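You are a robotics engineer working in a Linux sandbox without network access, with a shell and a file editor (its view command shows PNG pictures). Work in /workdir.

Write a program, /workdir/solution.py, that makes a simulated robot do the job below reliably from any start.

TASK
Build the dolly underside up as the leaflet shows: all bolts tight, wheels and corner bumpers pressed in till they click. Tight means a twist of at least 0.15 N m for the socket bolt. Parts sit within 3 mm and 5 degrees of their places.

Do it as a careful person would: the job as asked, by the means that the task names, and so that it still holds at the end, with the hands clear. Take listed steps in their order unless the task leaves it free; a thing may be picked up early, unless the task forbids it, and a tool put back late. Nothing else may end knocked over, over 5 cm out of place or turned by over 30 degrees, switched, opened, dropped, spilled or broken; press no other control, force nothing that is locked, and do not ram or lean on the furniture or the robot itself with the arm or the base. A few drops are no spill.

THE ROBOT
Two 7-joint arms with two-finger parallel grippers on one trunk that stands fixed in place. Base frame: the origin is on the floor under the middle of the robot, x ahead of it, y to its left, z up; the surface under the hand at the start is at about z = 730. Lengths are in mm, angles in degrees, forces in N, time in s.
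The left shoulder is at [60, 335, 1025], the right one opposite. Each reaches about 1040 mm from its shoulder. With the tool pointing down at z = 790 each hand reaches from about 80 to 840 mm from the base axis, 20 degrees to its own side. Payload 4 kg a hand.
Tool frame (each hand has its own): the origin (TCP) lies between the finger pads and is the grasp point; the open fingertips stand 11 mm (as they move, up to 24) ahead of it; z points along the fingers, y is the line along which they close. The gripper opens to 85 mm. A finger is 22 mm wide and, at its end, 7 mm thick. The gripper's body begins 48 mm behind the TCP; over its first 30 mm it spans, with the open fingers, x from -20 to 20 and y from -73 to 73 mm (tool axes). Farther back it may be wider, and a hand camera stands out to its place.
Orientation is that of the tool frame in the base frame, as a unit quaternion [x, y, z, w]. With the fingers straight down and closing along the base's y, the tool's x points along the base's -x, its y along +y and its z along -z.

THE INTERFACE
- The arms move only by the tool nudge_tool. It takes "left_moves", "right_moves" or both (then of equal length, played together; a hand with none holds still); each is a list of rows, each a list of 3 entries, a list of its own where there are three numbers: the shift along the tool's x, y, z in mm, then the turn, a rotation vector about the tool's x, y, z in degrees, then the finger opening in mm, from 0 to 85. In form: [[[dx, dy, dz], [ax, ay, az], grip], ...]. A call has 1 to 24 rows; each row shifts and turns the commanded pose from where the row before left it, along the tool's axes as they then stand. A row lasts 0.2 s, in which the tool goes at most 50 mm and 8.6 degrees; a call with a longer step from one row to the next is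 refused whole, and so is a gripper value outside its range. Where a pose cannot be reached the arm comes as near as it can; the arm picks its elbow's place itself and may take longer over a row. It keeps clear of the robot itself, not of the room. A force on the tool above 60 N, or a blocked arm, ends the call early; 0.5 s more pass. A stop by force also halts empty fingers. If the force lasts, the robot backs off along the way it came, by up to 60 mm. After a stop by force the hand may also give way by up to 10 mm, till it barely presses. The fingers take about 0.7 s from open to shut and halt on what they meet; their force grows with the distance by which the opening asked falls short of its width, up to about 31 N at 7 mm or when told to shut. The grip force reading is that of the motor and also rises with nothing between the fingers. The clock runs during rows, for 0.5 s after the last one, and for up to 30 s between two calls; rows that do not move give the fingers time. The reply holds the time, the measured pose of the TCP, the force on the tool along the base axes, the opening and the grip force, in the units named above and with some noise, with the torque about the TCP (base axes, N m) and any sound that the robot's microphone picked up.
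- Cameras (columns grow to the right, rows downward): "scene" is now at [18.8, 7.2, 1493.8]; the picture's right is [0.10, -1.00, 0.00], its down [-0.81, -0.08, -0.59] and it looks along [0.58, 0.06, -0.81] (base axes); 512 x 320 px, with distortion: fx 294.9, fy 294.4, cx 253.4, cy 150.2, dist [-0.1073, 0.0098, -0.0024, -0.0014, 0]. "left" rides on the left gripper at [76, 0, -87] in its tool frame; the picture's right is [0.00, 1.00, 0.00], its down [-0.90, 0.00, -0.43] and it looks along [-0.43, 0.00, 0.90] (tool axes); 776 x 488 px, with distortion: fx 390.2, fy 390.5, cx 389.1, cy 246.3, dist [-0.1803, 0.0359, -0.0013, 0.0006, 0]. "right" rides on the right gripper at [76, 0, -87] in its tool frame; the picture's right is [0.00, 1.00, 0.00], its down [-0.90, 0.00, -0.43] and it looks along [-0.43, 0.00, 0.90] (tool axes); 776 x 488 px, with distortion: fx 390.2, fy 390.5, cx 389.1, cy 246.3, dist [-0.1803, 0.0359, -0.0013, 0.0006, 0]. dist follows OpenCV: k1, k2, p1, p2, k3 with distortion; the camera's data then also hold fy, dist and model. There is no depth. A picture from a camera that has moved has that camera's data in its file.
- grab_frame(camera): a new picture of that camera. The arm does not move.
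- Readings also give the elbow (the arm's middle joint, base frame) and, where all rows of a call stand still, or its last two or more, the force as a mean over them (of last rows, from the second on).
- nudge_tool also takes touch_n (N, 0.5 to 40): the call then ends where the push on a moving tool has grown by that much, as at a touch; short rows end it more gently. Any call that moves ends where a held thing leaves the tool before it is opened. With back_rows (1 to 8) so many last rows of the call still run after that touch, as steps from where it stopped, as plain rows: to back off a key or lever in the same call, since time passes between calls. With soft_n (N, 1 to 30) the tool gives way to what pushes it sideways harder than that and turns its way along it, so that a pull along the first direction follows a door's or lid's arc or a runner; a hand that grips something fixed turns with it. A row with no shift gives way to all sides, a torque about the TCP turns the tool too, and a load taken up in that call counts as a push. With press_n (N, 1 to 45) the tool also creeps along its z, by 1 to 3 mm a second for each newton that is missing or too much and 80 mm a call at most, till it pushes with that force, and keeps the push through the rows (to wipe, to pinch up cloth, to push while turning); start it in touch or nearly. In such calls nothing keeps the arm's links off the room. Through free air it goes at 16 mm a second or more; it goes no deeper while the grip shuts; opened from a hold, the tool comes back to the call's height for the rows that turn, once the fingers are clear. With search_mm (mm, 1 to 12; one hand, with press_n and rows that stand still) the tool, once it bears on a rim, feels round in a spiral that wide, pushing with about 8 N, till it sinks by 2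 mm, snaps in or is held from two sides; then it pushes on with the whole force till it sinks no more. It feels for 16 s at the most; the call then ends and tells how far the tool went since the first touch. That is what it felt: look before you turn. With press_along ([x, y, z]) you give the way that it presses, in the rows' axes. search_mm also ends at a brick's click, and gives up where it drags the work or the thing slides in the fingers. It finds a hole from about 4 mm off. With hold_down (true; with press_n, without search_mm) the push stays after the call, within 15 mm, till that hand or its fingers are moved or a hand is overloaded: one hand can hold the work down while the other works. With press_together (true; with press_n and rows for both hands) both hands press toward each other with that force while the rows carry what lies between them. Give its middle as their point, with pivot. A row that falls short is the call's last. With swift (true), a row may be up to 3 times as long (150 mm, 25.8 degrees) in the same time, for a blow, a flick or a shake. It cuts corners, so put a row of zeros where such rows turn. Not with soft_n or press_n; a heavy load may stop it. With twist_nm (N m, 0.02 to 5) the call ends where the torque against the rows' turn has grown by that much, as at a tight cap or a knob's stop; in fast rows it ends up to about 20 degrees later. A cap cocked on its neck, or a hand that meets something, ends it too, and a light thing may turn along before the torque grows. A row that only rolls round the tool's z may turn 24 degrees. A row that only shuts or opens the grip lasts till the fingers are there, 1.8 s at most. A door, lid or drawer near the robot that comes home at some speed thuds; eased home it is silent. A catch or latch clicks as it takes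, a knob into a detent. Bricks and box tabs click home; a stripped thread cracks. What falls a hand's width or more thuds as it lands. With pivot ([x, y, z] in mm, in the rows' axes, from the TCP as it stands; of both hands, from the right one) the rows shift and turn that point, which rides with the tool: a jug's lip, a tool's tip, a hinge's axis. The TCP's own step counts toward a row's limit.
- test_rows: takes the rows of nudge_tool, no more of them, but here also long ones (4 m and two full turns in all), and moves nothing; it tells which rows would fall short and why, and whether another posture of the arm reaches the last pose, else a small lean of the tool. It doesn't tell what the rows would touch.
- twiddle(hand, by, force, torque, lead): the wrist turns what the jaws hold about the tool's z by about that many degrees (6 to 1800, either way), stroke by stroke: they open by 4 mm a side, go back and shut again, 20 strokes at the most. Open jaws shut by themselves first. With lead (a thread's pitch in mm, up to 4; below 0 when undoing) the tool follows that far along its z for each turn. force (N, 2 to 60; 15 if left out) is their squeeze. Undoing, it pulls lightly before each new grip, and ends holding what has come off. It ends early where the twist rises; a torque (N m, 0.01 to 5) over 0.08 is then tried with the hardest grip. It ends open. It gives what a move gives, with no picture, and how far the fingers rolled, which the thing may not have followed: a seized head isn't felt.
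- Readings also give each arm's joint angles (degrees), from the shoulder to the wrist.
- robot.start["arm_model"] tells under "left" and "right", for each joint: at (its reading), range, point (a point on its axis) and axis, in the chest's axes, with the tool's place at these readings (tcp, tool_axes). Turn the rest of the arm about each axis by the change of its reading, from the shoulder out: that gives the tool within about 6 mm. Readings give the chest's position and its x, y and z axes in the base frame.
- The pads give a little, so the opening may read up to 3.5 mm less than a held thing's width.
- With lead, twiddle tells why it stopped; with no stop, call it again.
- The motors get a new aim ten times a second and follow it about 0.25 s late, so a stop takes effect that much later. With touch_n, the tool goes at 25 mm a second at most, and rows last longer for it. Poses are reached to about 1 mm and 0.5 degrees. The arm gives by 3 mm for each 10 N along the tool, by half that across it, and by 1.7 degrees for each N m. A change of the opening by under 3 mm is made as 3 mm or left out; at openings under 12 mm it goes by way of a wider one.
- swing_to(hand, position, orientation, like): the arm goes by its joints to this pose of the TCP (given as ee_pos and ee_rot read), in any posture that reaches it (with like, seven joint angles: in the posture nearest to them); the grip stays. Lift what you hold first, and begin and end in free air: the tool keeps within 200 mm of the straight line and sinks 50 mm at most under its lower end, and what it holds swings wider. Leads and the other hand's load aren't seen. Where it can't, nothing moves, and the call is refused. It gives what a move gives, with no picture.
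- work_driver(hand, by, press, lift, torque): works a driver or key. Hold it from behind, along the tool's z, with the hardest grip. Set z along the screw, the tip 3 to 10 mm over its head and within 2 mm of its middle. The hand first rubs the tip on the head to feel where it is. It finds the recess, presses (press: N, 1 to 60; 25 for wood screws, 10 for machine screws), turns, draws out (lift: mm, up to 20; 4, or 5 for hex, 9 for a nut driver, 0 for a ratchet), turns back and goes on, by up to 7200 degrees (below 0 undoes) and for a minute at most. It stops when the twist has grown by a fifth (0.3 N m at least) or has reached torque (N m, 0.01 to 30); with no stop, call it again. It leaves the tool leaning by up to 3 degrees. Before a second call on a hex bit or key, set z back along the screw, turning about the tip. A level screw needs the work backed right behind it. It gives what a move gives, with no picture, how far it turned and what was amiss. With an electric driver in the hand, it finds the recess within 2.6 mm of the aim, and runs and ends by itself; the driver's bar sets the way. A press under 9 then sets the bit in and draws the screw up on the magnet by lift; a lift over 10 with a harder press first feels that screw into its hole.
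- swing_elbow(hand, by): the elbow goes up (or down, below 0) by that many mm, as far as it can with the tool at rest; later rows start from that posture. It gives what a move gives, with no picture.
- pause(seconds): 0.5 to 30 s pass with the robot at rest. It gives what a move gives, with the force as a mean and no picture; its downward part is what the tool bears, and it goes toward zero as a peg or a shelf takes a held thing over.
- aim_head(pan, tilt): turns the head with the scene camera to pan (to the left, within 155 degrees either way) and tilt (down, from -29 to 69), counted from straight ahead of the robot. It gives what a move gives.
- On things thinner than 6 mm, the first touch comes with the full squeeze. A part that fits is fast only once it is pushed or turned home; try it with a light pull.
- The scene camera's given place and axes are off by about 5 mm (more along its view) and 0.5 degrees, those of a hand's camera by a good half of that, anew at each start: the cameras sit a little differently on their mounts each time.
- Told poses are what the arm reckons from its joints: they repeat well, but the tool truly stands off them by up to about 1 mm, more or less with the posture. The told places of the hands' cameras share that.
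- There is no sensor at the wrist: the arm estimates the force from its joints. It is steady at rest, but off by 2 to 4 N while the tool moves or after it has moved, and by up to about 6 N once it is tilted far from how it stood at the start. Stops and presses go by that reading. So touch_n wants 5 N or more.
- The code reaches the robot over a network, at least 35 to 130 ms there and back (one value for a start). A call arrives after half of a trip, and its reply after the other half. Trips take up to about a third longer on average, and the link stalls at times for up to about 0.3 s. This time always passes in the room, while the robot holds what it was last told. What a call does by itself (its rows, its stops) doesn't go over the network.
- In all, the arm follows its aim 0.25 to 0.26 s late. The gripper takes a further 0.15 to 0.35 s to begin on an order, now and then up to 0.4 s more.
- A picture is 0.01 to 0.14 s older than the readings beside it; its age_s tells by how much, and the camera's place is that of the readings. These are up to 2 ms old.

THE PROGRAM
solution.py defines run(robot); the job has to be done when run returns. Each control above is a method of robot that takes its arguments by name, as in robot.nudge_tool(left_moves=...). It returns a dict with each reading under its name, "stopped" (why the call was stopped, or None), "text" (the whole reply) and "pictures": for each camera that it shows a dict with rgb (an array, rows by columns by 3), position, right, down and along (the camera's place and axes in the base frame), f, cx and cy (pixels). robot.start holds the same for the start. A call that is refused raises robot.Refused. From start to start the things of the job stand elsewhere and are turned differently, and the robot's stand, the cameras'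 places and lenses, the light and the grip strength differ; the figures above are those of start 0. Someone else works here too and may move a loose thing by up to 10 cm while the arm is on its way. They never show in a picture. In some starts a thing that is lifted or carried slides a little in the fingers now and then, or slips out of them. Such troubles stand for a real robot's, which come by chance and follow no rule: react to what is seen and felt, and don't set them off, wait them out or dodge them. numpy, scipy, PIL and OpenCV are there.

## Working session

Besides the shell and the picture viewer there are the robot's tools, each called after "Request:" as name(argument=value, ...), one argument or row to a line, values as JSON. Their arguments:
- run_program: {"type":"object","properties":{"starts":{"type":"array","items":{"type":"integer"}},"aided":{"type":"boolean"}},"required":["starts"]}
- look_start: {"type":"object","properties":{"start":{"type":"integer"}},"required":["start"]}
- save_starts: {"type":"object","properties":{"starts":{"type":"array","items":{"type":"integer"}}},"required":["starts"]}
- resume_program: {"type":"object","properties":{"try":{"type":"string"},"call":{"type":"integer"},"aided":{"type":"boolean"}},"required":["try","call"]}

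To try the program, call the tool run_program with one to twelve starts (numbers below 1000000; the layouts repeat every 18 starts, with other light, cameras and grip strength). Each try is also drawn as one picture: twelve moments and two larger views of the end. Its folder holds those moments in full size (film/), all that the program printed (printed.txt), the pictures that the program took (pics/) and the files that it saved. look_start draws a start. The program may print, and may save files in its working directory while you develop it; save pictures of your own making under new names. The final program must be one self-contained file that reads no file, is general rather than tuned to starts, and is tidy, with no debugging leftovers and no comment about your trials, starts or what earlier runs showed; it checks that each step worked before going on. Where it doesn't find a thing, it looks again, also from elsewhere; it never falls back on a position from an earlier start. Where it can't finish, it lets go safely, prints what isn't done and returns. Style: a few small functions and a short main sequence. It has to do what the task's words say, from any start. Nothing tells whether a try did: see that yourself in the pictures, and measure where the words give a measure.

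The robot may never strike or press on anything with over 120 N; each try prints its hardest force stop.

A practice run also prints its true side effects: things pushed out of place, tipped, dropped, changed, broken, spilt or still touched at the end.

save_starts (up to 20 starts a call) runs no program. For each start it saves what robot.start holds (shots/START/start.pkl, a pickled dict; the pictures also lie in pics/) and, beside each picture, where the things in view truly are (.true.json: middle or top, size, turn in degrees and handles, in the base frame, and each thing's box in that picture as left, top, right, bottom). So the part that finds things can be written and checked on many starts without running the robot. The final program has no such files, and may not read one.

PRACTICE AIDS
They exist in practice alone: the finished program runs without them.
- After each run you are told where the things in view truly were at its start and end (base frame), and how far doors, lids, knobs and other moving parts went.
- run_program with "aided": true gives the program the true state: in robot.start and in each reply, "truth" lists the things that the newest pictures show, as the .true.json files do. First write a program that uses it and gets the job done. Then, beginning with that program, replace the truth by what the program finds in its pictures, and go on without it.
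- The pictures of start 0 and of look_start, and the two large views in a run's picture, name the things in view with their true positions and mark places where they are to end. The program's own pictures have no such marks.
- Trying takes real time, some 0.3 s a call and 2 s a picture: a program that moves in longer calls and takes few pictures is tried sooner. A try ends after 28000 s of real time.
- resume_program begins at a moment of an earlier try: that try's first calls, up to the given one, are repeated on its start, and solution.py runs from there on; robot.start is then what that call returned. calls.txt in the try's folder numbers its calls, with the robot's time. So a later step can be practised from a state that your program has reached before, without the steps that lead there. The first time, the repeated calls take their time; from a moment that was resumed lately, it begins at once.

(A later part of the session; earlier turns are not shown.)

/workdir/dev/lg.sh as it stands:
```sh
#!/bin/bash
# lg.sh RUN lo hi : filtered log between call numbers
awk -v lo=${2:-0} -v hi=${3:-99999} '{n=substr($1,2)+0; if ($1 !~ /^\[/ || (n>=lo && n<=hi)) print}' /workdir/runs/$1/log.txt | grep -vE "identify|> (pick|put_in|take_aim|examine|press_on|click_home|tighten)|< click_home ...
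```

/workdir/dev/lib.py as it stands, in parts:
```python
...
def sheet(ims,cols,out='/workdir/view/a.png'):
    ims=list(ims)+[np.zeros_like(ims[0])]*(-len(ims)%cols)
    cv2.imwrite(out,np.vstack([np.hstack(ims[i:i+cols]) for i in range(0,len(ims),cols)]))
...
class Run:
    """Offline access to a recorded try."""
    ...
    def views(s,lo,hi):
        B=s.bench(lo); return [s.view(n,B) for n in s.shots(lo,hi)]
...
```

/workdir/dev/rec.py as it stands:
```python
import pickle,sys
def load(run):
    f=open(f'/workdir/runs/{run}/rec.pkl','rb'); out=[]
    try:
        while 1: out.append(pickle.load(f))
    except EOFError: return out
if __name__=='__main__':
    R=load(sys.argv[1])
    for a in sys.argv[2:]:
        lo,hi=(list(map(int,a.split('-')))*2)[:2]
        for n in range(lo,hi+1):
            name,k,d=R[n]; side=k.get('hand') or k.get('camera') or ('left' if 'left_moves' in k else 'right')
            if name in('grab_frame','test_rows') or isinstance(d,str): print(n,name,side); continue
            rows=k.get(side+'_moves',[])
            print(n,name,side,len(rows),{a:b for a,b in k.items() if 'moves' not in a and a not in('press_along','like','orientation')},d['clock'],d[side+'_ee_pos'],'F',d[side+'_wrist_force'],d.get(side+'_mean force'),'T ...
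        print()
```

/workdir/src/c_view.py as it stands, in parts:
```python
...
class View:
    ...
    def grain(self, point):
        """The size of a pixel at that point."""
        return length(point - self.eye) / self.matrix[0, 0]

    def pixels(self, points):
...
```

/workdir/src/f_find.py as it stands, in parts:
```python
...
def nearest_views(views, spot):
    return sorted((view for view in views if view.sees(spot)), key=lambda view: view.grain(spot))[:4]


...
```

```bash
cd /workdir && W=230 dev/lg.sh 023_start13 | head -130
```

```text
[1 4] swing_to left {} [399.4, 500.4, 1029.9] F [0.9, 1.0, 0.2] w 85.1 
[2 8] swing_to right {} [399.5, -500.0, 1030.3] F [0.0, 0.8, -1.1] w 85.1 
[27 30] < calibrate [584.8 99.8 760. ] [2.2 -2.5 7.1 -0.1 -0.2 0.3]
[53 61] < calibrate [583.7 100.3 759.9] [3. -0.5 -0.9 -0.1 -0.2 -0.2]
[53 61] stock wh[726.4 449. 758.9]/1 wh[476.7 560.6 749.4]/21 wh[390.7 475.5 760.4]/1 wh[396.1 562.1 755.5]/42 bu[413.1 -90.8 750.5]/2 bu[509. -178.6 750.5]/2 bu[407.1 -218.6 751. ]/3 bu[413.1 -330.6 750.7]/2 fo[511.7 425.4 763.9]
[53 61] > install fork (1,-1)
[53 61] < choose Plan(left 2.5 at [596.8 366. 764.2] tilt 10>10 w31 hold [23.6 0. 34.6] to [642.1 14. 754.9])
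[62 94] < examine [597.6 366.5 763.9]/0
[68 104] < pick w 31.4 miss [-0.4 0. -0.2]
[72 113] DROPPED at row 25 [643.8 -3. 810.8]
[72 113] TROUBLE test drop
[72 113] > recover (fork,(1,-1)) 0
[72 113] > lay_down left [409.1 20.2 742.2]
[74 115] left {} [409.7, 3.6, 809.3] F [-1.1, 2.3, -1.0] w 0.0 stop: the held thing left the tool; the commanded pose is now the measured one
[74 115] TROUBLE stop: the held thing left the tool; the commanded pose is now the measured one
[74 115] > recover (fork,(1,-1)) 25
[129 174] < seated fork False 2 0.05 [-1.2 0.3 2.3 -0.3 5.8 -0. ] 0.04 0.04 0.05 0.04 0.04 0.04
[129 174] stock wh[420.2 586.1 748.7]/17 wh[329.7 599.4 748.3]/18 wh[619.6 450.8 758.7]/20 fo[409.9 445.9 764.4]/1 bo[439.3 -232.4 748.4]/77 bo[439.6 -290.1 748.6]/76
[129 174] > install fork (1,-1)
[129 174] < choose Plan(left 3.0 at [409.9 445.9 764.4] tilt 11>10 w31 hold [23.6 0. 34.6] to [642.1 14. 754.9])
[138 218] < examine [410.1 445.2 764. ]/0
[144 228] < pick w 31.4 miss [0.3 0. -0.4]
[148 235] held fork 0.68 0.69 [0.9 0.2 0.4 -0. 0.4 -0.6]
[148 235] locate deck 0.07 [0.4 -0.1 -0. 0. -0. 0. ]
[151 243] left {'press_n': 10} [643.3, -4.7, 767.9] F [-0.7, 0.6, 8.5] w 31.4 
[152 248] left {'press_n': 10} [645.4, -6.9, 768.0] F [0.5, 0.7, 9.9] w 31.4 
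[160 254] < seated fork False 2 0.20 [1.7 1.7 -0.8 2.2 -1.8 2.6] 0.20 0.17 0.17 0.19 0.17 0.19
[160 254] TROUBLE the fork is not in its seat
[160 254] > recover (fork,(1,-1)) -25
[215 313] < seated fork False 2 0.22 [0.6 1.9 -1. 0.8 0.2 1.4] 0.22 0.16 0.21 0.16 0.19 0.18
[215 313] stock wh[605.4 472.9 760.2]/17 wh[330.4 598.8 749.4]/18 wh[420.3 586.2 748.6]/17 bo[439.1 -232.3 748.2]/78 bo[439.4 -289.9 748.5]/77
[215 313] > install fork (1,-1)
[215 313] TROUBLE no fork can be got at
[215 313] > recover (fork,(1,-1)) 0
[270 401] < seated fork False 2 0.20 [0.8 2. -0.4 -0.1 0.2 1.2] 0.20 0.17 0.17 0.15 0.17 0.18
[270 401] stock wh[603.6 475.6 760.2]/18 wh[420.4 586.1 748.4]/17 wh[329.9 599.4 748.8]/18 fo[618.8 347.6 763.9]/1 bo[439.6 -232.3 748.2]/78 bo[439.8 -289.8 748.4]/77
[270 401] > install fork (1,-1)
[270 401] < choose Plan(left 2.6 at [618.8 347.6 763.9] tilt 1>0 w31 hold [19. 0. 38.3] to [642.1 14. 754.9])
[279 445] < examine [619.3 347.8 763.9]/0
[285 456] < pick w 30.7 miss [0.2 0. -0.3]
[288 461] held fork 0.65 0.65 [0.9 0.5 -0.2 0.1 0.3 0.1]
[288 461] locate deck 0.09 [0.7 -0.4 -0.2 0.1 -0.1 -0.1]
[290 465] left {'touch_n': 10} [642.9, -5.7, 812.1] F [0.4, -0.2, -0.1] w 30.7 stop: the force on the tool changed by as much as was asked; 
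[291 469] left {'press_n': 10} [642.7, -5.1, 812.0] F [-0.2, 1.9, 10.0] w 30.7 
[292 474] left {'press_n': 10} [643.8, -6.4, 811.8] F [1.6, -1.5, 9.7] w 30.7 
[293 491] left {'press_n': 10, 'search_mm': 3} [643.5, -9.7, 812.0] F [3.2, 1.4, 6.9] w 30.7 went: [-0.4, -3.3, 0.0]
[294 496] left {'press_n': 10} [642.6, -11.5, 811.7] F [1.8, 0.1, 8.9] w 30.7 
[295 512] left {'press_n': 10, 'search_mm': 5} [645.8, -6.3, 812.0] F [-2.0, 1.1, 8.9] w 30.7 went: [3.0, 5.1, 0.0]
[296 517] left {'press_n': 10} [647.5, -7.7, 812.2] F [0.4, -0.6, 10.5] w 30.7 
[300 519] held fork 0.65 0.65 [-0. -0. 0.1 -0. -0.1 -0.1]
[300 519] locate deck 0.07 [0.1 0.6 -0.2 0. -0. 0.1]
[302 523] left {'touch_n': 10} [642.4, -6.0, 812.1] F [-0.2, 1.7, 1.0] w 30.7 stop: the force on the tool changed by as much as was asked; 
[303 528] left {'press_n': 10} [643.1, -6.4, 811.9] F [-1.3, 1.4, 9.0] w 30.7 
[304 532] left {'press_n': 10} [644.3, -7.4, 812.0] F [1.2, 2.0, 9.1] w 30.7 
[305 549] left {'press_n': 10, 'search_mm': 3} [644.0, -11.7, 811.9] F [0.0, 1.7, 6.0] w 30.7 went: [-0.2, -4.4, 0.0]
[306 554] left {'press_n': 10} [643.9, -12.7, 812.0] F [-0.2, 0.7, 8.7] w 30.7 
[307 554] TROUBLE the fork does not go in
[307 554] > recover (fork,(1,-1)) 25
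[307 554] > lay_down left [519.5 360.1 741.9]
[365 619] < seated fork False 2 0.25 [0.3 2.3 -3.4 2.8 0.3 0.4] 0.25 0.20 0.24 0.15 0.18 0.20
[365 619] stock wh[602.3 477.5 759.7]/18 wh[420.4 585.9 748.7]/17 wh[329.8 599.6 748.3]/18 fo[519. 357.5 764.7]/1 bo[439.5 -289.9 748.4]/77 bo[439.5 -232.3 748.9]/74
[365 619] > install fork (1,-1)
[365 619] < choose Plan(left 2.6 at [519. 357.5 764.7] tilt 9>10 w31 hold [-23.6 0. 34.6] to [642.1 14. 754.9])
[374 662] < examine [519. 358. 763.8]/0
[380 672] < pick w 30.7 miss [-0.1 0. 0.1]
[382 675] left {} [641.8, 1.0, 808.9] F [-1.7, 9.2, 2.2] w 30.7 heard: thud, thud
[383 675] held fork 0.45 0.47 [0.3 0.3 0.9 -0.2 -2.2 0.1]
[383 675] locate deck 0.04 [-0.3 0.3 -0.1 0. 0. -0.1]
[386 678] held fork 0.47 0.49 [-0. 0. 0.2 0. -0.2 -0. ]
[386 678] locate deck 0.04 [-0.8 0.3 0.1 0. 0. -0. ]
[389 686] left {'press_n': 10} [645.4, 0.5, 797.6] F [-1.4, 19.9, 8.1] w 30.7 
[390 690] left {'press_n': 10} [645.6, -5.3, 797.8] F [0.9, 14.8, 9.7] w 30.7 
[391 707] left {'press_n': 10, 'search_mm': 3} [647.1, -4.0, 797.6] F [0.7, 3.7, 6.4] w 30.7 went: [1.6, 1.5, -0.2]
[392 712] left {'press_n': 10} [646.8, -4.4, 797.5] F [0.1, 4.3, 9.0] w 30.7 
[393 728] left {'press_n': 10, 'search_mm': 5} [648.8, -4.7, 797.7] F [3.1, 5.1, 7.5] w 30.7 went: [1.9, -0.5, 0.2]
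[394 733] left {'press_n': 10} [647.5, -4.8, 797.5] F [2.1, 5.1, 9.6] w 30.7 
[398 736] held fork 0.43 0.45 [0.2 -0. -0.7 -0.4 -1.2 -0.1]
[398 736] locate deck 0.05 [-0.1 -0.1 0.1 -0. 0. -0. ]
[401 744] left {'press_n': 10} [644.2, -2.7, 797.6] F [-1.8, 3.2, 9.1] w 30.7 
[402 748] left {'press_n': 10} [645.1, -3.1, 797.5] F [-0.3, 2.4, 9.4] w 30.7 
[403 765] left {'press_n': 10, 'search_mm': 3} [642.0, -4.4, 798.0] F [3.7, 3.0, 6.9] w 30.7 went: [-2.9, -1.0, 0.3]
[404 770] left {'press_n': 10} [641.1, -4.4, 797.7] F [-0.3, 2.7, 8.9] w 30.7 
[405 787] left {'press_n': 10, 'search_mm': 5} [644.4, -5.3, 797.7] F [2.9, 5.9, 8.7] w 30.7 went: [3.6, -1.1, 0.1]
[406 791] left {'press_n': 10} [643.1, -5.8, 797.7] F [1.0, 6.4, 8.9] w 30.7 
[407 792] TROUBLE the fork does not go in
[407 792] > recover (fork,(1,-1)) -25
[407 792] > lay_down left [519.5 360.1 741.9]
[464 853] < seated fork False 2 0.11 [1.4 -0. -1.7 0.8 -0.8 -2.7] 0.11 0.10 0.08 0.10 0.10 0.09
[464 853] stock wh[419.9 586.1 748.3]/17 wh[733.9 174.1 759.4]/18 wh[447.8 280. 759.5]/4 bu[347.1 -376.8 751.1]/1 bu[340.3 -382.3 743.7]/4 fo[381.9 73.2 764.3]/0 bo[352.9 -110.6 748.2]/78
[464 853] > install fork (1,-1)
[464 853] < choose Plan(left 2.6 at [381.9 73.2 764.3] tilt 10>10 w31 hold [23.6 0. 34.6] to [642.1 14. 754.9])
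[473 897] < examine [382.4 72.9 764.3]/0
[479 907] < pick w 30.7 miss [-0.2 0. 0. ]
[483 915] held fork 0.64 0.64 [0.6 0.5 0.5 0. 0.1 0.2]
[483 915] locate deck 0.07 [0.5 0.3 0. -0.1 -0. -0.1]
[486 923] left {'press_n': 10} [643.7, -4.0, 798.3] F [-3.0, 3.9, 10.2] w 30.7 
[487 928] left {'press_n': 10} [644.6, -4.5, 798.4] F [-1.2, 3.1, 9.7] w 30.7 
[488 945] left {'press_n': 10, 'search_mm': 3} [648.6, -3.3, 798.3] F [-0.8, 3.3, 7.6] w 30.7 went: [3.9, 1.2, 0.0]
[489 949] left {'press_n': 10} [649.1, -5.1, 798.4] F [-0.1, 1.7, 9.3] w 30.7 
[490 966] left {'press_n': 10, 'search_mm': 5} [643.3, -6.7, 798.6] F [3.6, 4.7, 7.3] w 30.7 went: [-5.8, -1.6, 0.1]
[491 971] left {'press_n': 10} [642.2, -6.6, 798.6] F [1.5, 5.4, 9.2] w 30.7 
[495 973] held fork 0.64 0.65 [0. 0. 0.2 0.1 -0.3 -0. ]
[495 973] locate deck 0.07 [0.5 -0.3 -0. -0. -0. -0. ]
[498 982] left {'press_n': 10} [643.1, -4.8, 798.3] F [-1.8, 3.1, 9.3] w 30.7 
[499 986] left {'press_n': 10} [644.6, -6.2, 798.3] F [-0.5, 3.2, 9.8] w 30.7 
[500 1003] left {'press_n': 10, 'search_mm': 3} [643.7, -2.7, 798.2] F [-2.7, 0.5, 9.1] w 30.7 went: [-0.8, 3.6, -0.1]
[501 1008] left {'press_n': 10} [646.0, -0.7, 798.1] F [0.0, 0.9, 8.8] w 30.7 
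[502 1025] left {'press_n': 10, 'search_mm': 5} [640.9, 1.6, 798.0] F [-1.2, -2.3, 7.7] w 30.7 went: [-5.2, 2.5, -0.1]
[503 1029] left {'press_n': 10} [643.0, 4.0, 798.1] F [0.1, 1.1, 9.3] w 30.7 
[504 1030] TROUBLE the fork does not go in
[504 1030] > recover (fork,(1,-1)) 0
[504 1030] > lay_down left [539.5 360.1 741.9]
[562 1095] < seated fork False 2 0.10 [-0.7 -1.3 2.2 -0.9 -3.9 -2.2] 0.09 0.09 0.07 0.10 0.09 0.09
[562 1095] stock wh[419.9 586.4 748.1]/17 wh[733.7 174. 759.8]/18 wh[448.3 279.5 759.9]/1 bu[346.9 -377. 750.6]/2 bo[352.7 -110.4 748.4]/77
[562 1095] > install fork (1,-1)
[562 1095] TROUBLE no fork can be got at
```

View /workdir/runs/023_start13/film.png

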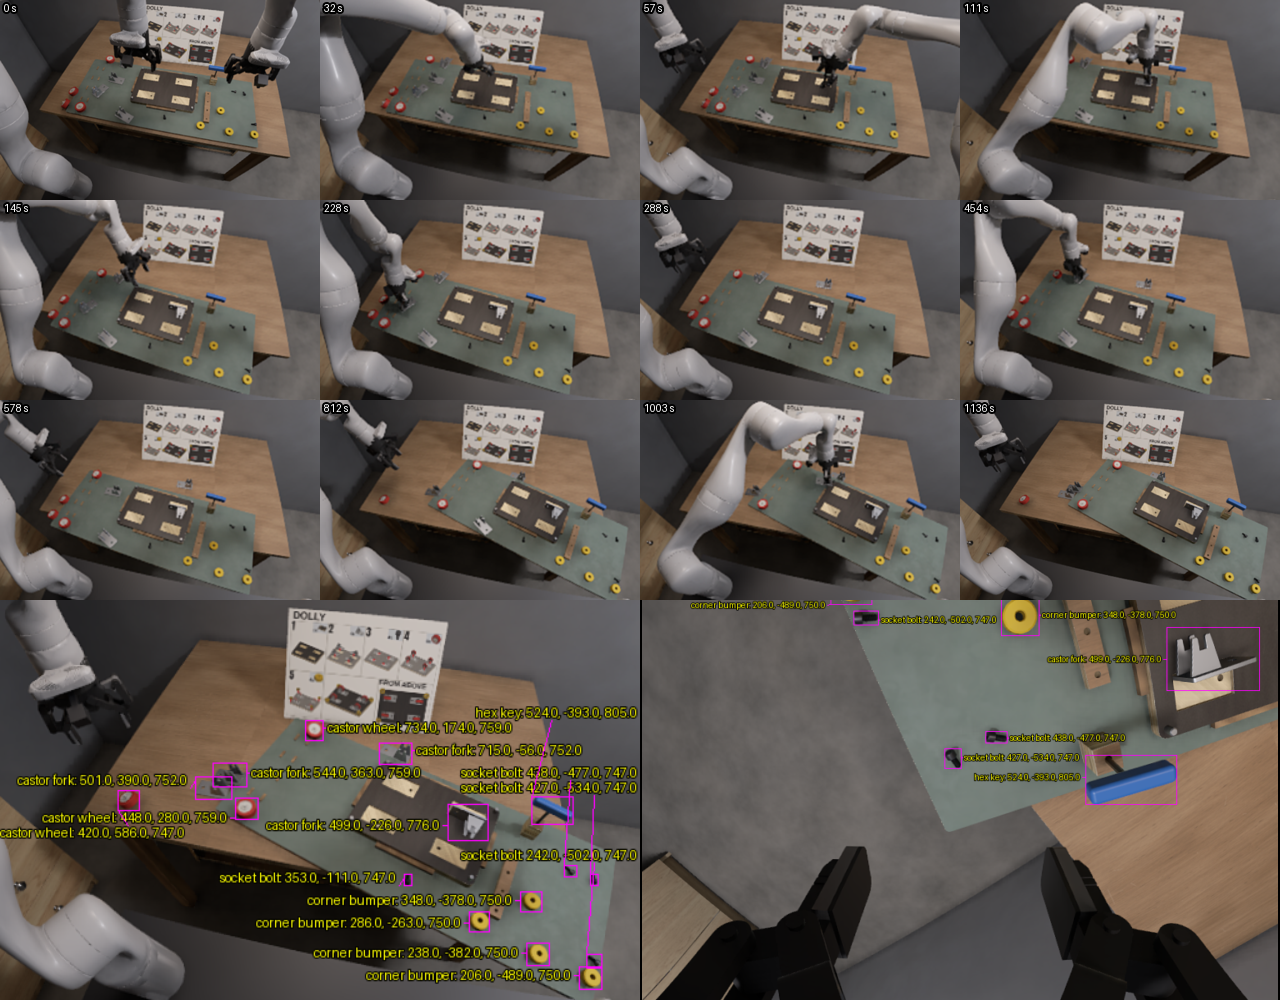

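```bash
cd /workdir && W=200 dev/lg.sh 023_start16 | head -50; echo; W=200 dev/lg.sh 023_start20 | head -50
```

```text
[1 4] swing_to left {} [400.0, 500.0, 1029.7] F [-0.6, -1.1, 1.4] w 85.3 
[2 7] swing_to right {} [399.6, -500.0, 1030.0] F [1.1, 0.6, -0.9] w 85.3 
[27 29] < calibrate [484.9 100.6 760.1] [1.9 -0.1 -2.1 -0.2 0.3 0.3]
[53 57] < calibrate [484.9 100.8 760.1] [-3.4 -1.5 1.8 -0.1 0.1 -0.6]
[53 57] stock wh[279.1 518. 760.8]/1 wh[456.2 559.3 752.4]/21 wh[320.2 439.7 761.5]/1 wh[563.9 485.6 761.4]/0 bu[539.9 -290. 750.8]/4 bu[378. -233.8 750.8]/4 bu[313.9 -315.9 750.4]/3 bu[353.5 -165. 75
[53 57] > install fork (1,-1)
[53 57] < choose Plan(left 2.5 at [551.8 401.2 764.1] tilt 10>10 w31 hold [-23.6 0. 34.6] to [542.9 14.7 755.1])
[62 90] < examine [551.5 400.1 764.1]/0
[68 100] < pick w 30.9 miss [0.3 0. -0.3]
[71 105] DROPPED at row 10 [543.4 -3.1 808.8]
[71 105] TROUBLE test drop
[71 105] > recover (fork,(1,-1)) 0
[71 105] > lay_down left [519.9 360.7 742.1]
[74 109] left {'touch_n': 8} [521.8, 345.0, 809.1] F [-0.9, -0.9, 0.6] w 30.9 stop: the force on the tool changed by as much as was asked; 
[128 159] < seated fork False 2 0.14 [0.5 -0.2 3.5 -0.1 -0.5 0.6] 0.12 0.14 0.13 0.13 0.12 0.14
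[128 159] stock wh[557.6 539.8 761.9]/0 wh[449.3 611.8 753.1]/22 wh[272.9 568.1 761.9]/1 wh[314.9 490.8 762.2]/0 bu[546. -235.2 750.9]/4 bu[320.8 -264.5 750.6]/4 bu[383.8 -181.4 750.1]/1 bu[358.6 -112
[128 159] > install fork (1,-1)
[128 159] < choose Plan(left 2.5 at [678.1 424.6 755.6] tilt 0>0 w31 hold [19. 0. 38.3] to [542.9 14.7 755.1])
[136 199] < examine [682.7 425.6 752.4]/0
[142 209] < pick w 30.9 miss [0.1 0. 0.2]
[146 216] held fork 0.64 0.65 [0. 0.6 2.9 -0.2 -3.3 0.3]
[146 216] locate deck 0.22 [0.8 -0.1 -0. 0. -0. 0.2]
[149 219] held fork 0.65 0.65 [0. -0. 0.1 0.1 -0.1 -0. ]
[149 219] locate deck 0.27 [1.1 -2.1 0.1 -0. 0.1 0.4]
[152 227] left {'press_n': 10} [544.6, -7.5, 799.9] F [-0.9, -2.8, 7.9] w 30.9 
[153 232] left {'press_n': 10} [545.2, -8.1, 799.9] F [-0.5, -1.8, 9.7] w 30.9 
[154 249] left {'press_n': 10, 'search_mm': 3} [548.5, -7.7, 799.9] F [-2.7, 0.4, 6.9] w 30.9 went: [3.4, 0.4, 0.0]
[155 253] left {'press_n': 10} [548.9, -9.2, 800.0] F [0.8, -2.0, 9.1] w 30.9 
[156 270] left {'press_n': 10, 'search_mm': 5} [544.2, -6.9, 799.8] F [-1.5, -4.6, 8.9] w 30.9 went: [-4.8, 2.5, 0.1]
[157 275] left {'press_n': 10} [546.1, -4.5, 800.0] F [1.5, -0.1, 9.6] w 30.9 
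[161 277] held fork 0.65 0.65 [0.1 0. -0.3 0.2 0.3 -0. ]
[161 277] locate deck 0.24 [1.1 0. 0.2 -0. 0. 0.3]
[164 285] left {'press_n': 10} [545.2, -5.1, 800.0] F [-1.7, 1.9, 9.4] w 30.9 
[165 289] left {'press_n': 10} [545.7, -6.0, 800.3] F [1.3, -3.1, 9.8] w 30.9 
[166 306] left {'press_n': 10, 'search_mm': 3} [545.3, -9.7, 800.0] F [3.6, -0.9, 7.6] w 30.9 went: [-0.4, -4.0, -0.2]
[167 311] left {'press_n': 10} [544.4, -11.2, 800.2] F [0.6, -0.1, 8.8] w 30.9 
[168 328] left {'press_n': 10, 'search_mm': 5} [539.4, -8.0, 799.8] F [-0.4, -3.7, 7.8] w 30.9 went: [-4.7, 3.2, 0.0]
[169 332] left {'press_n': 10} [541.8, -7.1, 799.7] F [1.1, -2.1, 9.1] w 30.9 
[170 333] TROUBLE the fork does not go in
[170 333] > recover (fork,(1,-1)) 25
[170 333] > lay_down left [429.9 350.7 742. ]
[173 338] left {'touch_n': 8} [429.4, 330.5, 792.5] F [0.2, -1.3, 2.7] w 30.9 stop: the force on the tool changed by as much as was asked; 
[228 392] < seated fork False 2 0.16 [0.9 -0.6 1.8 -0.1 -2.5 -0.4] 0.11 0.15 0.13 0.13 0.13 0.16
[228 392] stock wh[556.8 539.3 762.7]/1 wh[449.1 612.4 752.8]/21 wh[272.8 567.6 762. ]/1 wh[314.5 490.5 761.9]/1 bu[546.2 -235.3 751. ]/4 bu[320.9 -264.3 750. ]/1 bu[384.3 -180.9 750.5]/3 bu[358.2 -11
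[228 392] > install fork (1,-1)
[228 392] < choose Plan(left 2.8 at [427.2 354.7 774.1] tilt 20>10 w31 hold [-23.6 0. 34.6] to [542.9 14.7 755.1])
[236 432] < examine [429. 352.4 769.7]/9
[242 441] < pick w 30.9 miss [-0.3 0. 0.2]
[245 444] held fork 0.59 0.60 [-0.5 0.3 -0.1 -0.3 -0.3 0.5]
[245 444] locate deck 0.16 [0.6 -2.2 0.4 0. 0.1 0.4]

[1 4] swing_to left {} [399.6, 500.3, 1030.0] F [1.1, -0.8, 0.0] w 85.3 
[2 8] swing_to right {} [399.9, -499.9, 1030.1] F [-0.3, 0.8, -0.6] w 85.3 
[27 32] < calibrate [685. 99.5 760. ] [1.6 3.9 2.5 -0.1 0.2 -0.5]
[54 63] < calibrate [685.3 99.9 760. ] [5.5 -0.2 0.7 -0.2 0.1 0.1]
[54 63] stock wh[722. 559.2 749.6]/21 wh[481.8 196.7 760.5]/1 wh[547.8 517.8 759.1]/0 wh[587.5 327.2 759.6]/0 bu[485.8 -70.3 750.5]/3 bu[607.3 -196.3 749.9]/0 bu[508.7 -237.6 750.5]/3 bu[494.8 -295.5 
[54 63] > install fork (1,-1)
[54 63] < choose Plan(left 4.0 at [697.4 365.7 764.1] tilt 30>30 w31 hold [30.5 0. 25.1] to [743.3 13.8 755. ])
[62 90] < examine [698.4 365.9 764.2]/1
[68 100] < pick w 30.8 miss [-0.6 0. 0.3]
[72 108] DROPPED at row 20 [737.8 59.7 824.6]
[72 108] TROUBLE test drop
[72 108] > recover (fork,(1,-1)) 0
[127 167] < seated fork False 2 0.29 [-0.6 0.3 4.4 0.7 -0.6 -0. ] 0.27 0.29 0.24 0.25 0.22 0.27
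[127 167] stock wh[722. 559.6 749.2]/21 wh[547.8 518.2 758.8]/0 wh[481.6 196.9 760.5]/2 wh[587.6 327.4 759.7]/0 bu[485.9 -70.2 750.5]/3 bu[607.4 -196.3 749.8]/0 bu[508.8 -237.4 750.4]/2 bu[494.9 -295.
[127 167] > install fork (1,-1)
[127 167] < choose Plan(left 5.6 at [755.9 99.2 782.1] tilt 35>35 w27 hold [18.9 19. 38.7] to [743.3 13.8 755. ])
[135 203] < examine [755.3 98.9 782.3]/0
[141 212] < pick w 28.1 miss [0.1 0. -0.5]
[143 214] left {} [737.8, -0.7, 823.6] F [-0.9, -2.4, -0.8] w 0.0 stop: the held thing left the tool; the commanded pose is now the measured one
[143 214] TROUBLE stop: the held thing left the tool; the commanded pose is now the measured one
[143 214] > recover (fork,(1,-1)) 25
[197 269] < seated fork False 2 0.27 [-0.7 0.4 4.7 1.1 -0.6 0. ] 0.21 0.27 0.22 0.25 0.27 0.24
[197 269] stock wh[721.9 559.4 749.5]/21 wh[587.3 327.4 759.6]/1 wh[481.8 197.2 760. ]/1 wh[547.9 518. 759.1]/0 bu[485.7 -70.3 750.2]/2 bu[494.7 -295.2 750.7]/3 bu[607.4 -196.1 750.3]/2 bu[508.7 -237.
[197 269] > install fork (1,-1)
[197 269] < choose Plan(left 4.3 at [522. 420.8 764.2] tilt 30>30 w31 hold [30.5 0. 25.1] to [743.3 13.8 755. ])
[205 298] < examine [522.9 422.1 764.1]/0
[211 308] < pick w 30.8 miss [0.8 0. 0.7]
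[216 320] swing_to left {} [665.6, -0.6, 960.6] F [1.8, -1.3, -0.8] w 30.8 
[218 323] held fork 0.68 0.72 [-1.3 -0.1 -6.8 -0.3 -3.1 -0.1]
[218 323] locate deck 0.66 [-1.1 -1.1 0.6 -0. 0.1 -0. ]
[220 326] left {} [750.0, -3.1, 834.8] F [-1.1, -0.8, 3.0] w 30.8 stops so far: 1, the hardest at 60 N | stop: the force on the tool passed its limit at 60 N (the readings are from after the stop); th
[220 326] TROUBLE stop: the force on the tool passed its limit at 60 N (the readings are from after the stop); the commanded pose is now the measured one
[220 326] > recover (fork,(1,-1)) -25
[220 326] > lay_down left [500.3 -0.7 742. ]
[222 328] left {} [499.5, -18.0, 802.0] F [-0.8, -1.1, 0.0] w 30.8 stops so far: 1, the hardest at 60 N
[223 331] left {'touch_n': 8} [501.2, -18.2, 773.1] F [-0.9, -2.2, 2.0] w 30.8 stops so far: 1, the hardest at 60 N
[224 332] left {} [500.5, -18.0, 771.8] F [-0.7, -2.0, 1.1] w 43.5 stops so far: 1, the hardest at 60 N
[225 333] left {} [501.0, -17.3, 812.0] F [0.0, -1.6, 0.0] w 43.5 stops so far: 1, the hardest at 60 N
[227 339] left {} [436.2, 310.4, 1029.5] F [0.6, -2.2, 0.8] w 43.5 stops so far: 1, the hardest at 60 N
[228 342] left {} [398.4, 498.9, 1029.2] F [0.7, -1.9, -0.4] w 43.5 stops so far: 1, the hardest at 60 N
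[230 345] left {} [734.8, 445.9, 946.1] F [2.4, -1.5, 0.8] w 85.3 stops so far: 1, the hardest at 60 N
[233 347] left {} [683.4, 445.0, 959.8] F [1.7, -1.2, 1.5] w 85.3 stops so far: 1, the hardest at 60 N
[236 350] left {} [629.0, 494.8, 930.3] F [0.8, -0.9, -0.8] w 85.3 stops so far: 1, the hardest at 60 N
[239 354] left {} [609.6, 265.5, 965.1] F [0.0, 0.0, -1.2] w 85.3 stops so far: 1, the hardest at 60 N
[242 357] left {} [600.3, 124.3, 939.4] F [1.0, -1.0, 0.9] w 85.3 stops so far: 1, the hardest at 60 N
[245 359] left {} [639.7, 74.7, 890.6] F [0.0, 0.1, 0.5] w 85.3 stops so far: 1, the hardest at 60 N
[248 363] left {} [670.0, 145.3, 899.5] F [0.2, -2.3, 0.1] w 85.3 stops so far: 1, the hardest at 60 N
[251 367] left {} [398.4, 500.2, 1029.5] F [0.9, -1.6, -0.4] w 85.3 stops so far: 1, the hardest at 60 N
[253 370] right {} [736.6, -244.9, 943.8] F [-1.1, 0.2, 0.0] w 85.3 stops so far: 1, the hardest at 60 N
[256 372] right {} [685.1, -245.2, 959.5] F [0.3, 0.6, -1.0] w 85.3 stops so far: 1, the hardest at 60 N
```

View /workdir/runs/023_start16/film.png

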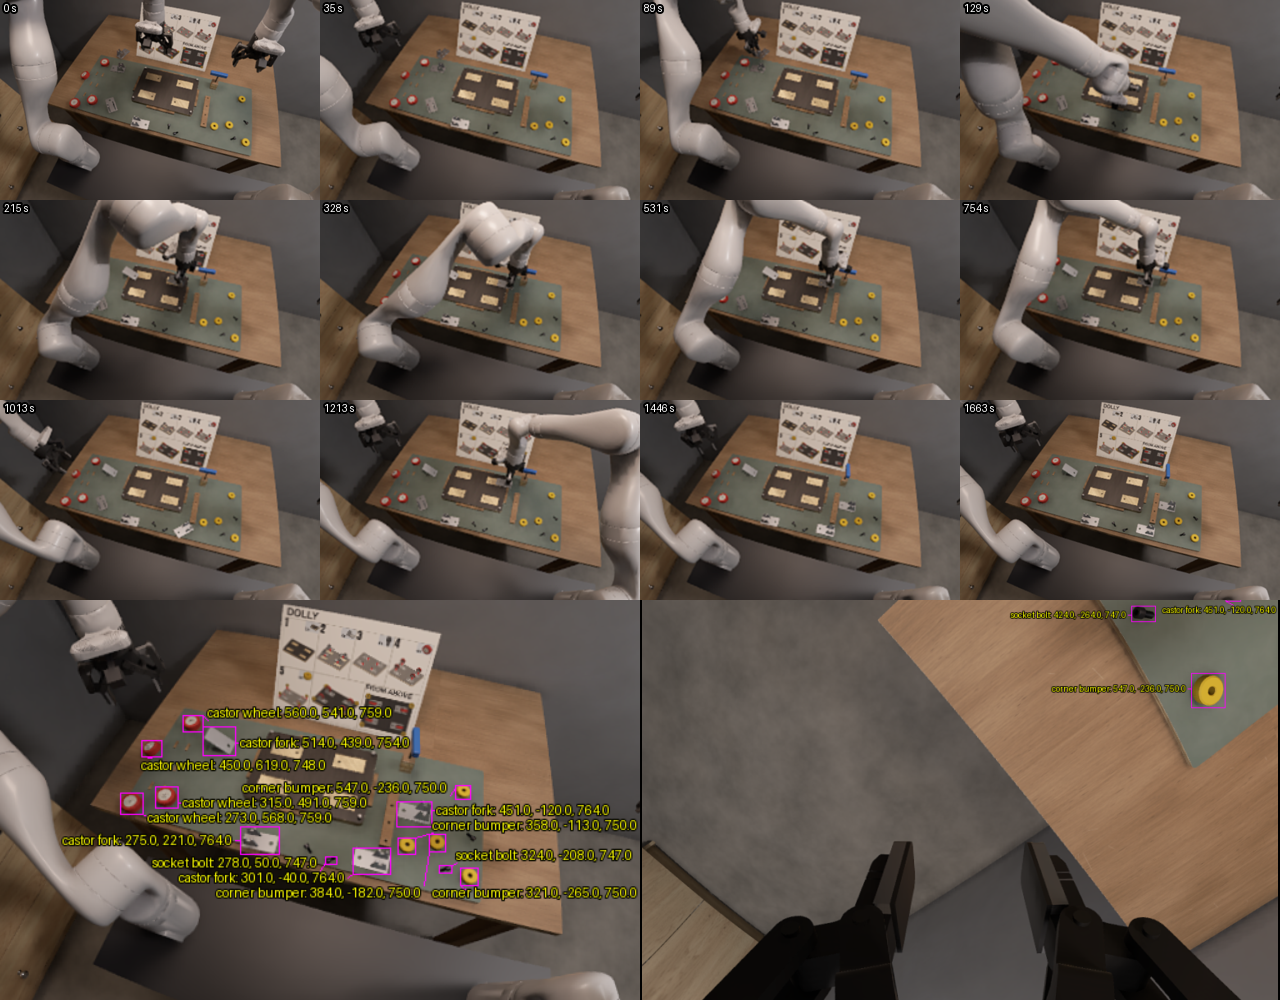

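```bash
cd /workdir && cat dev/lib.py dev/pics.py; W=330 dev/lg.sh 023_start11 | grep -vE "held|locate deck|press_n" | sed -E 's/wh\[[^]]*\]\/[0-9]+ ?//g; s/b[uo]\[[^]]*\]?\/?[0-9]* ?//g' | head -60;  W=630 dev/lg.sh 023_start23 | grep -vE "held|locate deck|press_n" | sed -E 's/wh\[[^]]*\]\/[0-9]+ ?//g; s/b[uo]\[[^]]*\]?\/?[0-9]* ?//g' | sed -n 18,60p
```

```text
import pickle,glob,json,time,sys,types
for f in sorted(glob.glob('/workdir/src/*.py')): exec(compile(open(f).read(),f,'exec'))
np.set_printoptions(precision=2,suppress=True,linewidth=170)
MO={'left':shift(-.24,1.02,-3.2)@turn([-.16,.09,-.36]),'right':shift(2.5,2.16,2.5)@turn([-.2,.27,-.24])}
def oldview(f):
    d=pickle.load(open(f,'rb')); p,R,w=d['pose']; T=shift(p); T[:3,:3]=R
    side,pic=list(d['pictures'].items())[0]
    told=frame(pic['position'],pic['along'],pic['down'])
    return View(pic,types.SimpleNamespace(lens_error=MO[side],lens=inverse(T)@told,opening=w))
def draw(v,items,size=600,pad=10,gamma=.7,dots=True):
    uvs=[v.outline(s,T,spacing=1.5)[1] for s,T in items]; a=np.vstack(uvs+[v.pixels(carry(items[0][1],items[0][0].middle))[None]])
    lo=np.clip(a.min(0)-pad,0,np.array(v.rgb.shape[1::-1])-20).astype(int); hi=np.clip(a.max(0)+pad,lo+10,v.rgb.shape[1::-1]).astype(int)
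    scale=size/max(hi-lo)
    im=cv2.resize(v.rgb[lo[1]:hi[1],lo[0]:hi[0],::-1],None,fx=scale,fy=scale,interpolation=cv2.INTER_CUBIC)
    im=(255*(im/255.)**gamma).astype(np.uint8)
    if dots:
      for uv,c in zip(uvs,[(0,255,0),(255,0,255),(255,255,0),(0,0,255)]*9):
        for u in ((uv-lo+.5)*scale-.5): cv2.circle(im,tuple(np.round(u).astype(int)),1 if size>450 else 0,c,-1)
    return np.pad(im[:size,:size],((0,max(0,size-im.shape[0])),(0,max(0,size-im.shape[1])),(0,0)))
def sheet(ims,cols,out='/workdir/view/a.png'):
    ims=list(ims)+[np.zeros_like(ims[0])]*(-len(ims)%cols)
    cv2.imwrite(out,np.vstack([np.hstack(ims[i:i+cols]) for i in range(0,len(ims),cols)]))
def load_survey(run):
    d=pickle.load(open(f'/workdir/runs/{run}/survey.pkl','rb')); rob=types.SimpleNamespace(start=d['start'])
    arms={s:Arm(rob,s) for s in ('left','right')}; V={}
    for tag,side,p,op,pose,j in d['views']:
        arms[side].opening=op; V[side,tag]=View(p,arms[side])
    return d,arms,V
NAMES={'castor fork':'fork','socket bolt':'bolt','castor wheel':'wheel','corner bumper':'bumper'}
def truth(s):
    out=[]
    for f in sorted(glob.glob(f'/workdir/shots/{s%18}/pics/*.true.json')):
        for t in json.load(open(f))['things']:
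            if t['name'] in NAMES and not any(o[0]==NAMES[t['name']] and length(o[1]-t['centre'])<3 for o in out): out.append((NAMES[t['name']],np.array(t['centre']),t['yaw'],t['tilt']))
    return out
def survey(s,run='012'):
    import os
    d,arms,V=load_survey(f'{run}_start{s}'); f=f'/workdir/view/cal{run}_{s}.pkl'
    if not os.path.exists(f):
        D=find_deck(View(d['scene'])); ms=[]
        for side,a in arms.items(): D,m=calibrate(a,D,[v for (sd,t),v in V.items() if sd==side and t>=2]); ms.append((m,D[:3,3]))
        pickle.dump((D,{k:a.lens_error for k,a in arms.items()}),open(f,'wb')); print(s,ms)
    D,E=pickle.load(open(f,'rb'))
    for (side,t),v in V.items(): v.pose=v.told@E[side]; v.key=side,t
    B=Bench(types.SimpleNamespace(start=d['start'])); B.deck=Thing(DECK,D)
    for a in B.arms: a.lens_error=E[a.side]
    for v in V.values():
        sp=carry(D,BARE_MAT); sp=sp[v.sees(sp)]; v.mat=np.median(v.logs(v.pixels(sp[None]))[0],0)
    return B,list(V.values())
S12=[0,1,2,3,4,5,6,7,8,9,10,15]
import os
sys.path.insert(0,'/workdir/dev')
from rec import load as load_rec
KN={k.name:k for k in KINDS}
class Run:
    """Offline access to a recorded try."""
    def __init__(s,run):
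        s.dir=f'/workdir/runs/{run}'; s.R=load_rec(run); s.states=sorted(int(f.split('state')[-1][:-4]) for f in glob.glob(s.dir+'/state*.pkl'))
    def picture(s,n):
        side,p=list(s.R[n][2]['pictures'].items())[0]
        files=sorted((f for f in glob.glob(s.dir+'/pics/*.png') if '/000_' not in f),key=lambda f:int(os.path.basename(f).split('_')[0]))
        grabs=[i for i in range(1,len(s.R)) if s.R[i][0]=='grab_frame']
        return side,dict(p,rgb=cv2.imread(files[grabs.index(n)-len(grabs)])[:,:,::-1].copy())
    def reading(s,n):
        return next(s.R[i][2] for i in range(n,0,-1) if 'left_ee_pos' in s.R[i][2])
    def bench(s,n,robot=None):
        st=pickle.load(open(f'{s.dir}/state{max([m for m in s.states if m<=n] or s.states[:1])}.pkl','rb'))
        B=Bench(robot or types.SimpleNamespace(start=s.R[0])); B.deck=Thing(DECK,st['deck'])
        B.loose=[Thing(KN[k].shape,p) for k,p in st['loose']]; B.fitted={(KN[k],c):Thing(KN[k].shape,p) for (k,c),p in st['fitted'].items()}; B.done={(KN[k],c) for k,c in st['done']}
        for a,x in zip(B.arms,st['arms']): a.lens,a.lens_error,a.mat,a.grip=x; a.note(s.reading(n))
        return B
    def view(s,n,B=None):
        B=B or s.bench(n); side,p=s.picture(n); a=B.arms[side=='right']; a.note(s.reading(n))
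        a.robot=types.SimpleNamespace(grab_frame=lambda camera:{'pictures':{camera:p}}); v=B.look(a); v.key=n,side; return v
    def shots(s,lo=0,hi=10**9): return [n for n in range(max(lo,1),min(hi+1,len(s.R))) if s.R[n][0]=='grab_frame' and s.R[n][1]['camera']!='scene']
    def views(s,lo,hi):
        B=s.bench(lo); return [s.view(n,B) for n in s.shots(lo,hi)]
def whole(v,items=(),scale=.66,rot=True):
    im=cv2.resize(v.rgb[:,:,::-1],None,fx=scale,fy=scale,interpolation=cv2.INTER_AREA if scale<1 else cv2.INTER_CUBIC)
    for (sh,T),c in zip(items,[(0,255,0)]*99):
        for u in v.outline(sh,T,spacing=3/scale)[1]: cv2.circle(im,tuple(np.round((u+.5)*scale-.5).astype(int)),0,c,-1)
    if rot: im=im[::-1,::-1].copy()
    cv2.putText(im,str(v.key),(5,18),0,.55,(0,255,255),2); return im
# pics.py run lo hi [scale]: the hand pictures of a try with the known things drawn in
exec(open('/workdir/dev/lib.py').read())
r=Run(sys.argv[1]); lo,hi=int(sys.argv[2]),int(sys.argv[3]); sc=float(sys.argv[4]) if len(sys.argv)>4 else .66
B=r.bench(lo); sheet([whole(v,[(t.shape,t.pose) for t in B.parts()],sc) for v in r.views(lo,hi)],int(1600/776/sc+.01))
[1 4] swing_to left {} [399.7, 500.1, 1029.9] F [0.4, -0.8, -0.7] w 85.2 
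[2 8] swing_to right {} [400.4, -499.9, 1029.9] F [-1.4, -1.3, -1.2] w 85.2 
[27 29] < calibrate [485.1 100.3 760. ] [4.5 0.9 0.1 -0.1 0.1 0.2]
[53 57] < calibrate [484.4 100.5 760. ] [-0.3 0.5 -6.2 -0.1 -0.1 -0.4]
[53 57] stock fo[581.6 399.8 764.4]/1 fo[419.3 384.7 763.9]/0 fo[339.9 366. 764. ]/0 fo[498.2 366.4 764.1]/1 
[53 57] > install fork (1,-1)
[53 57] < choose Plan(left 2.6 at [498.2 366.4 764.1] tilt 1>0 w31 hold [19. 0. 38.3] to [542.8 14.5 755. ])
[62 88] < examine [497.9 365.9 764.3]/1
[67 98] TROUBLE the fingers closed on nothing
[67 98] > recover (fork,(1,-1)) 0
[121 147] < seated fork False 2 0.27 [-1.2 1.3 2.4 -2. -1.7 -0.4] 0.16 0.27 0.16 0.27 0.18 0.25
[121 147] stock fo[581.6 399.8 764.5]/1 fo[419.4 384.7 763.9]/0 fo[339.9 366. 763.9]/0 fo[535.8 315.7 764.8]/1 
[121 147] > install fork (1,-1)
[121 147] < choose Plan(left 2.5 at [535.8 315.7 764.8] tilt 1>0 w31 hold [19. 0. 38.3] to [542.8 14.5 755. ])
[129 176] < examine [537.1 315.8 763.9]/0
[135 186] < pick w 30.7 miss [0.1 0. -0.7]
[154 214] < seated fork True 2 0.68 [0.6 -0.6 0.7 -0.2 0.2 -0.1] 0.68 0.68 0.40 0.39 0.68 0.68
[154 214] > install fork (1,1)
[154 214] < choose Plan(left 2.7 at [581.6 399.8 764.5] tilt 1>0 w31 hold [19. 0. 38.3] to [542.6 186.5 755. ])
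[160 221] < examine [581.9 399.7 763.9]/0
[166 230] < pick w 30.7 miss [-0.3 0. 0.1]
[170 238] DROPPED at row 21 [556.1 247.5 825.7]
[170 238] TROUBLE test drop
[170 238] > recover (fork,(1,1)) 25
[224 290] < seated fork False 2 0.26 [0.6 0.1 1.3 3.8 1.2 -0.5] 0.20 0.25 0.24 0.24 0.26 0.26
[230 294] < seated fork True 2 0.76 [0.4 -0.3 -0.1 0. 0.2 0.1] 0.76 0.76 0.36 0.38 0.76 0.76
[230 294] stock fo[340. 365.8 764. ]/0 fo[419.3 384.6 764.1]/1 
[230 294] > install fork (1,1)
[230 294] < choose Plan(left 3.0 at [419.3 384.6 764.1] tilt 1>0 w31 hold [19. 0. 38.3] to [542.6 186.5 755. ])
[238 333] < examine [419.4 384.5 763.9]/0
[244 343] < pick w 30.7 miss [0.4 0. -0.1]
[259 364] < seated fork True 2 0.66 [1.1 -1. 0.6 0.2 0.2 -0. ] 0.66 0.66 0.37 0.44 0.66 0.66
[259 364] > install fork (-1,-1)
[259 364] < choose Plan(left 4.1 at [340. 365.8 764. ] tilt 20>20 w31 hold [-8.3 0. 43.1] to [426.8 14.3 755. ])
[266 372] < examine [340. 365.8 764.2]/0
[272 382] < pick w 30.7 miss [-0. 0. 0.]
[275 388] DROPPED at row 15 [398.4 123.7 853.7]
[275 388] TROUBLE test drop
[275 388] > recover (fork,(-1,-1)) -25
[329 440] < seated fork False 2 0.25 [-0.3 1.6 3.2 -1. 0.5 -0.2] 0.17 0.24 0.22 0.19 0.21 0.25
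[335 444] < seated fork True 2 0.73 [0.9 -0.5 -0. -0.2 -0. 0. ] 0.73 0.73 0.73 0.34 0.73 0.73
[341 448] < seated fork True 2 0.70 [0.4 -0.6 0.4 0.3 0.2 -0.1] 0.70 0.70 0.45 0.42 0.70 0.70
[341 448] stock fo[394.4 160. 783.2]/2 fo[431.1 150.4 782. ]/2 
[341 448] > install fork (-1,-1)
[341 448] < choose Plan(right 20.4 at [431.1 150.4 782. ] tilt 2>0 w31 hold [19. 0. 38.3] to [426.8 14.3 755. ])
[347 482] TROUBLE the fork is not where it was
[347 482] > recover (fork,(-1,-1)) 0
[402 538] < seated fork False 2 0.26 [-0. 1.5 3.1 -1.3 0.3 -0.2] 0.16 0.26 0.23 0.20 0.17 0.26
[408 542] < seated fork True 2 0.75 [0.8 -0.3 0. -0.2 -0. 0. ] 0.74 0.74 0.75 0.35 0.74 0.74
[414 547] < seated fork True 2 0.65 [0.4 -0.9 0.6 0.3 0.2 -0.1] 0.65 0.65 0.47 0.41 0.65 0.65
[414 547] stock fo[394. 160.2 782.8]/2 fo[430.8 150.7 781.8]/2 b
[414 547] > install fork (-1,-1)
[414 547] < choose Plan(right 19.9 at [394. 160.2 782.8] tilt 2>0 w31 hold [19. 0. 38.3] to [426.8 14.3 755. ])
[420 583] < examine [394. 160.1 783. ]/1
[426 592] < pick w 31.2 miss [0.3 0. 0.3]
[441 614] < seated fork True 2 0.74 [-0.5 0.9 0.1 -0.1 0.1 0.1] 0.74 0.74 0.36 0.43 0.74 0.74
[441 614] > install fork (-1,1)
[441 614] < choose Plan(right 2.3 at [430.8 150.7 781.8] tilt 2>0 w31 hold [-19. 0. 38.3] to [426.6 186.3 755. ])
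[447 620] TROUBLE the fork is not where it was
[447 620] > recover (fork,(-1,1)) 25
[143 202] > install fork (1,1)
[143 202] < choose Plan(left 2.2 at [632.5 266.8 763.7] tilt 0>0 w31 hold [19. 0. 38.3] to [593.2 86.2 754.9])
[151 211] < examine [632. 266.9 763.6]/0
[157 221] < pick w 30.8 miss [0.7 0. 0.6]
[172 241] < seated fork True 2 0.72 [1.8 -0.3 0.1 -0. -0.1 -0.1] 0.72 0.72 0.35 0.72 0.72 0.72
[172 241] > install fork (-1,-1)
[172 241] < choose Plan(left 2.3 at [356.9 -24.6 764.9] tilt 1>0 w31 hold [-19. 0. 38.3] to [477.7 -86.1 755.1])
[178 247] < examine [356.6 -24.2 763.9]/0
[184 257] < pick w 30.8 miss [-0.8 0. 0.3]
[187 261] DROPPED at row 4 [443.6 -88.4 811. ]
[187 261] TROUBLE test drop
[187 261] > recover (fork,(-1,-1)) 25
[187 261] > lay_down left [360.4 -0.5 741.9]
[190 264] left {'touch_n': 8} [360.4, -20.9, 792.9] F [-0.2, 0.0, 1.3] w 31.2 stop: the force on the tool changed by as much as was asked; 
[244 314] < seated fork False 2 0.26 [-0.6 1.7 2.7 -1.5 2.1 -0.5] 0.21 0.26 0.23 0.26 0.26 0.26
[250 318] < seated fork True 2 0.77 [-0.4 0.3 -0.1 -0.3 0.1 0. ] 0.77 0.77 0.39 0.38 0.77 0.77
[256 323] < seated fork True 2 0.74 [0.4 -1. -0. -0.1 0. -0. ] 0.74 0.74 0.55 0.41 0.74 0.74
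[256 323] stock fo[737.4 266.9 751.8]/1 fo[360.3 -1.2 764.1]/1 
[256 323] > install fork (-1,-1)
[256 323] < choose Plan(left 2.3 at [360.3 -1.2 764.1] tilt 1>0 w31 hold [-19. 0. 38.3] to [477.7 -86.1 755.1])
[264 356] < examine [360.7 -0.6 763.9]/0
[270 365] < pick w 31.2 miss [-0.5 0. 0.4]
[285 385] < seated fork True 2 0.72 [1.2 -0.3 -0.1 0.1 0. -0.1] 0.72 0.72 0.41 0.36 0.72 0.72
[285 385] > install fork (-1,1)
[285 385] < choose Plan(left 7.4 at [737.4 266.9 751.8] tilt 51>50 w31 hold [-9.2 0. 45.9] to [477.2 85.9 754.8])
[291 390] < examine [738. 266.5 751.6]/0
[297 400] < pick w 30.8 miss [0.2 0. -0.3]
[298 400] test_rows left hand would fall short: row 13, 14, 15, 16, 17, 18 (row 13: joint 5, 7 at its end (1 is at the shoulder); short by 1.0 mm and 4.0 degrees; another posture of the arm reaches the last pose)
[299 404] left {} [514.9, 274.0, 960.4] F [-0.7, 0.5, 0.6] w 44.5 heard: thud
[300 405] DROPPED at row 8 [515. 274.2 959.6]
[300 405] TROUBLE test drop
[300 405] > recover (fork,(-1,1)) -25
[354 456] < seated fork False 2 0.28 [-1.1 1.2 2.6 -2.2 -1.1 -0.3] 0.15 0.27 0.24 0.23 0.25 0.28
[360 460] < seated fork True 2 0.77 [-0.5 0.1 -0.2 -0.3 0.1 0.1] 0.77 0.77 0.38 0.38 0.77 0.77
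[366 466] < seated fork True 2 0.76 [0.3 -0.9 0.4 -0. 0.2 -0. ] 0.76 0.76 0.50 0.56 0.76 0.76
[372 470] < seated fork True 2 0.76 [0.2 -0.2 0.1 0. 0.3 -0.2] 0.76 0.75 0.75 0.75 0.75 0.75
[372 470] stock 
[372 470] > install fork (-1,1)
[372 470] TROUBLE no fork can be got at
[372 470] > recover (fork,(-1,1)) 0
[427 552] < seated fork False 2 0.27 [-1. 1.1 2.2 -2.3 0.4 -0.3] 0.25 0.26 0.25 0.26 0.25 0.27
[433 556] < seated fork True 2 0.78 [-0.4 0.3 -0.1 -0.2 0.1 0.1] 0.78 0.78 0.38 0.39 0.78 0.78
[439 562] < seated fork True 2 0.76 [0.4 -0.7 -0.2 -0.1 -0.1 -0. ] 0.76 0.75 0.46 0.41 0.75 0.75
```

```bash
cd /workdir && python - <<'EOF'
exec(open('dev/lib.py').read())
ims=[]
for run,lo,hi,spot in [('023_start11',275,341,(585,296,761)),('023_start11',275,341,(410,155,780)),('023_start23',300,354,(427,251,777)),('023_start20',143,197,(743,0,775)),('023_start13',74,129,(600,0,775))]:
    r=Run(run); V=r.views(lo,hi); spot=np.array(spot,float)
    vs=nearest_views(V,spot)
    for v in (vs+[vs[-1]]*4)[:4]:
        c=v.pixels(spot); h=int(75/v.grain(spot)); 
        im=cv2.getRectSubPix(v.rgb[:,:,::-1].copy(),(2*h,2*h),(float(c[0]),float(c[1]))); im=cv2.resize(im,(320,320),interpolation=cv2.INTER_CUBIC)
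        cv2.putText(im,f'{run[4:]} {v.key[0]}',(5,18),0,.55,(0,255,255),2); ims.append(im)
sheet(ims[:16],4)
EOF
```

```text
(no output)
```

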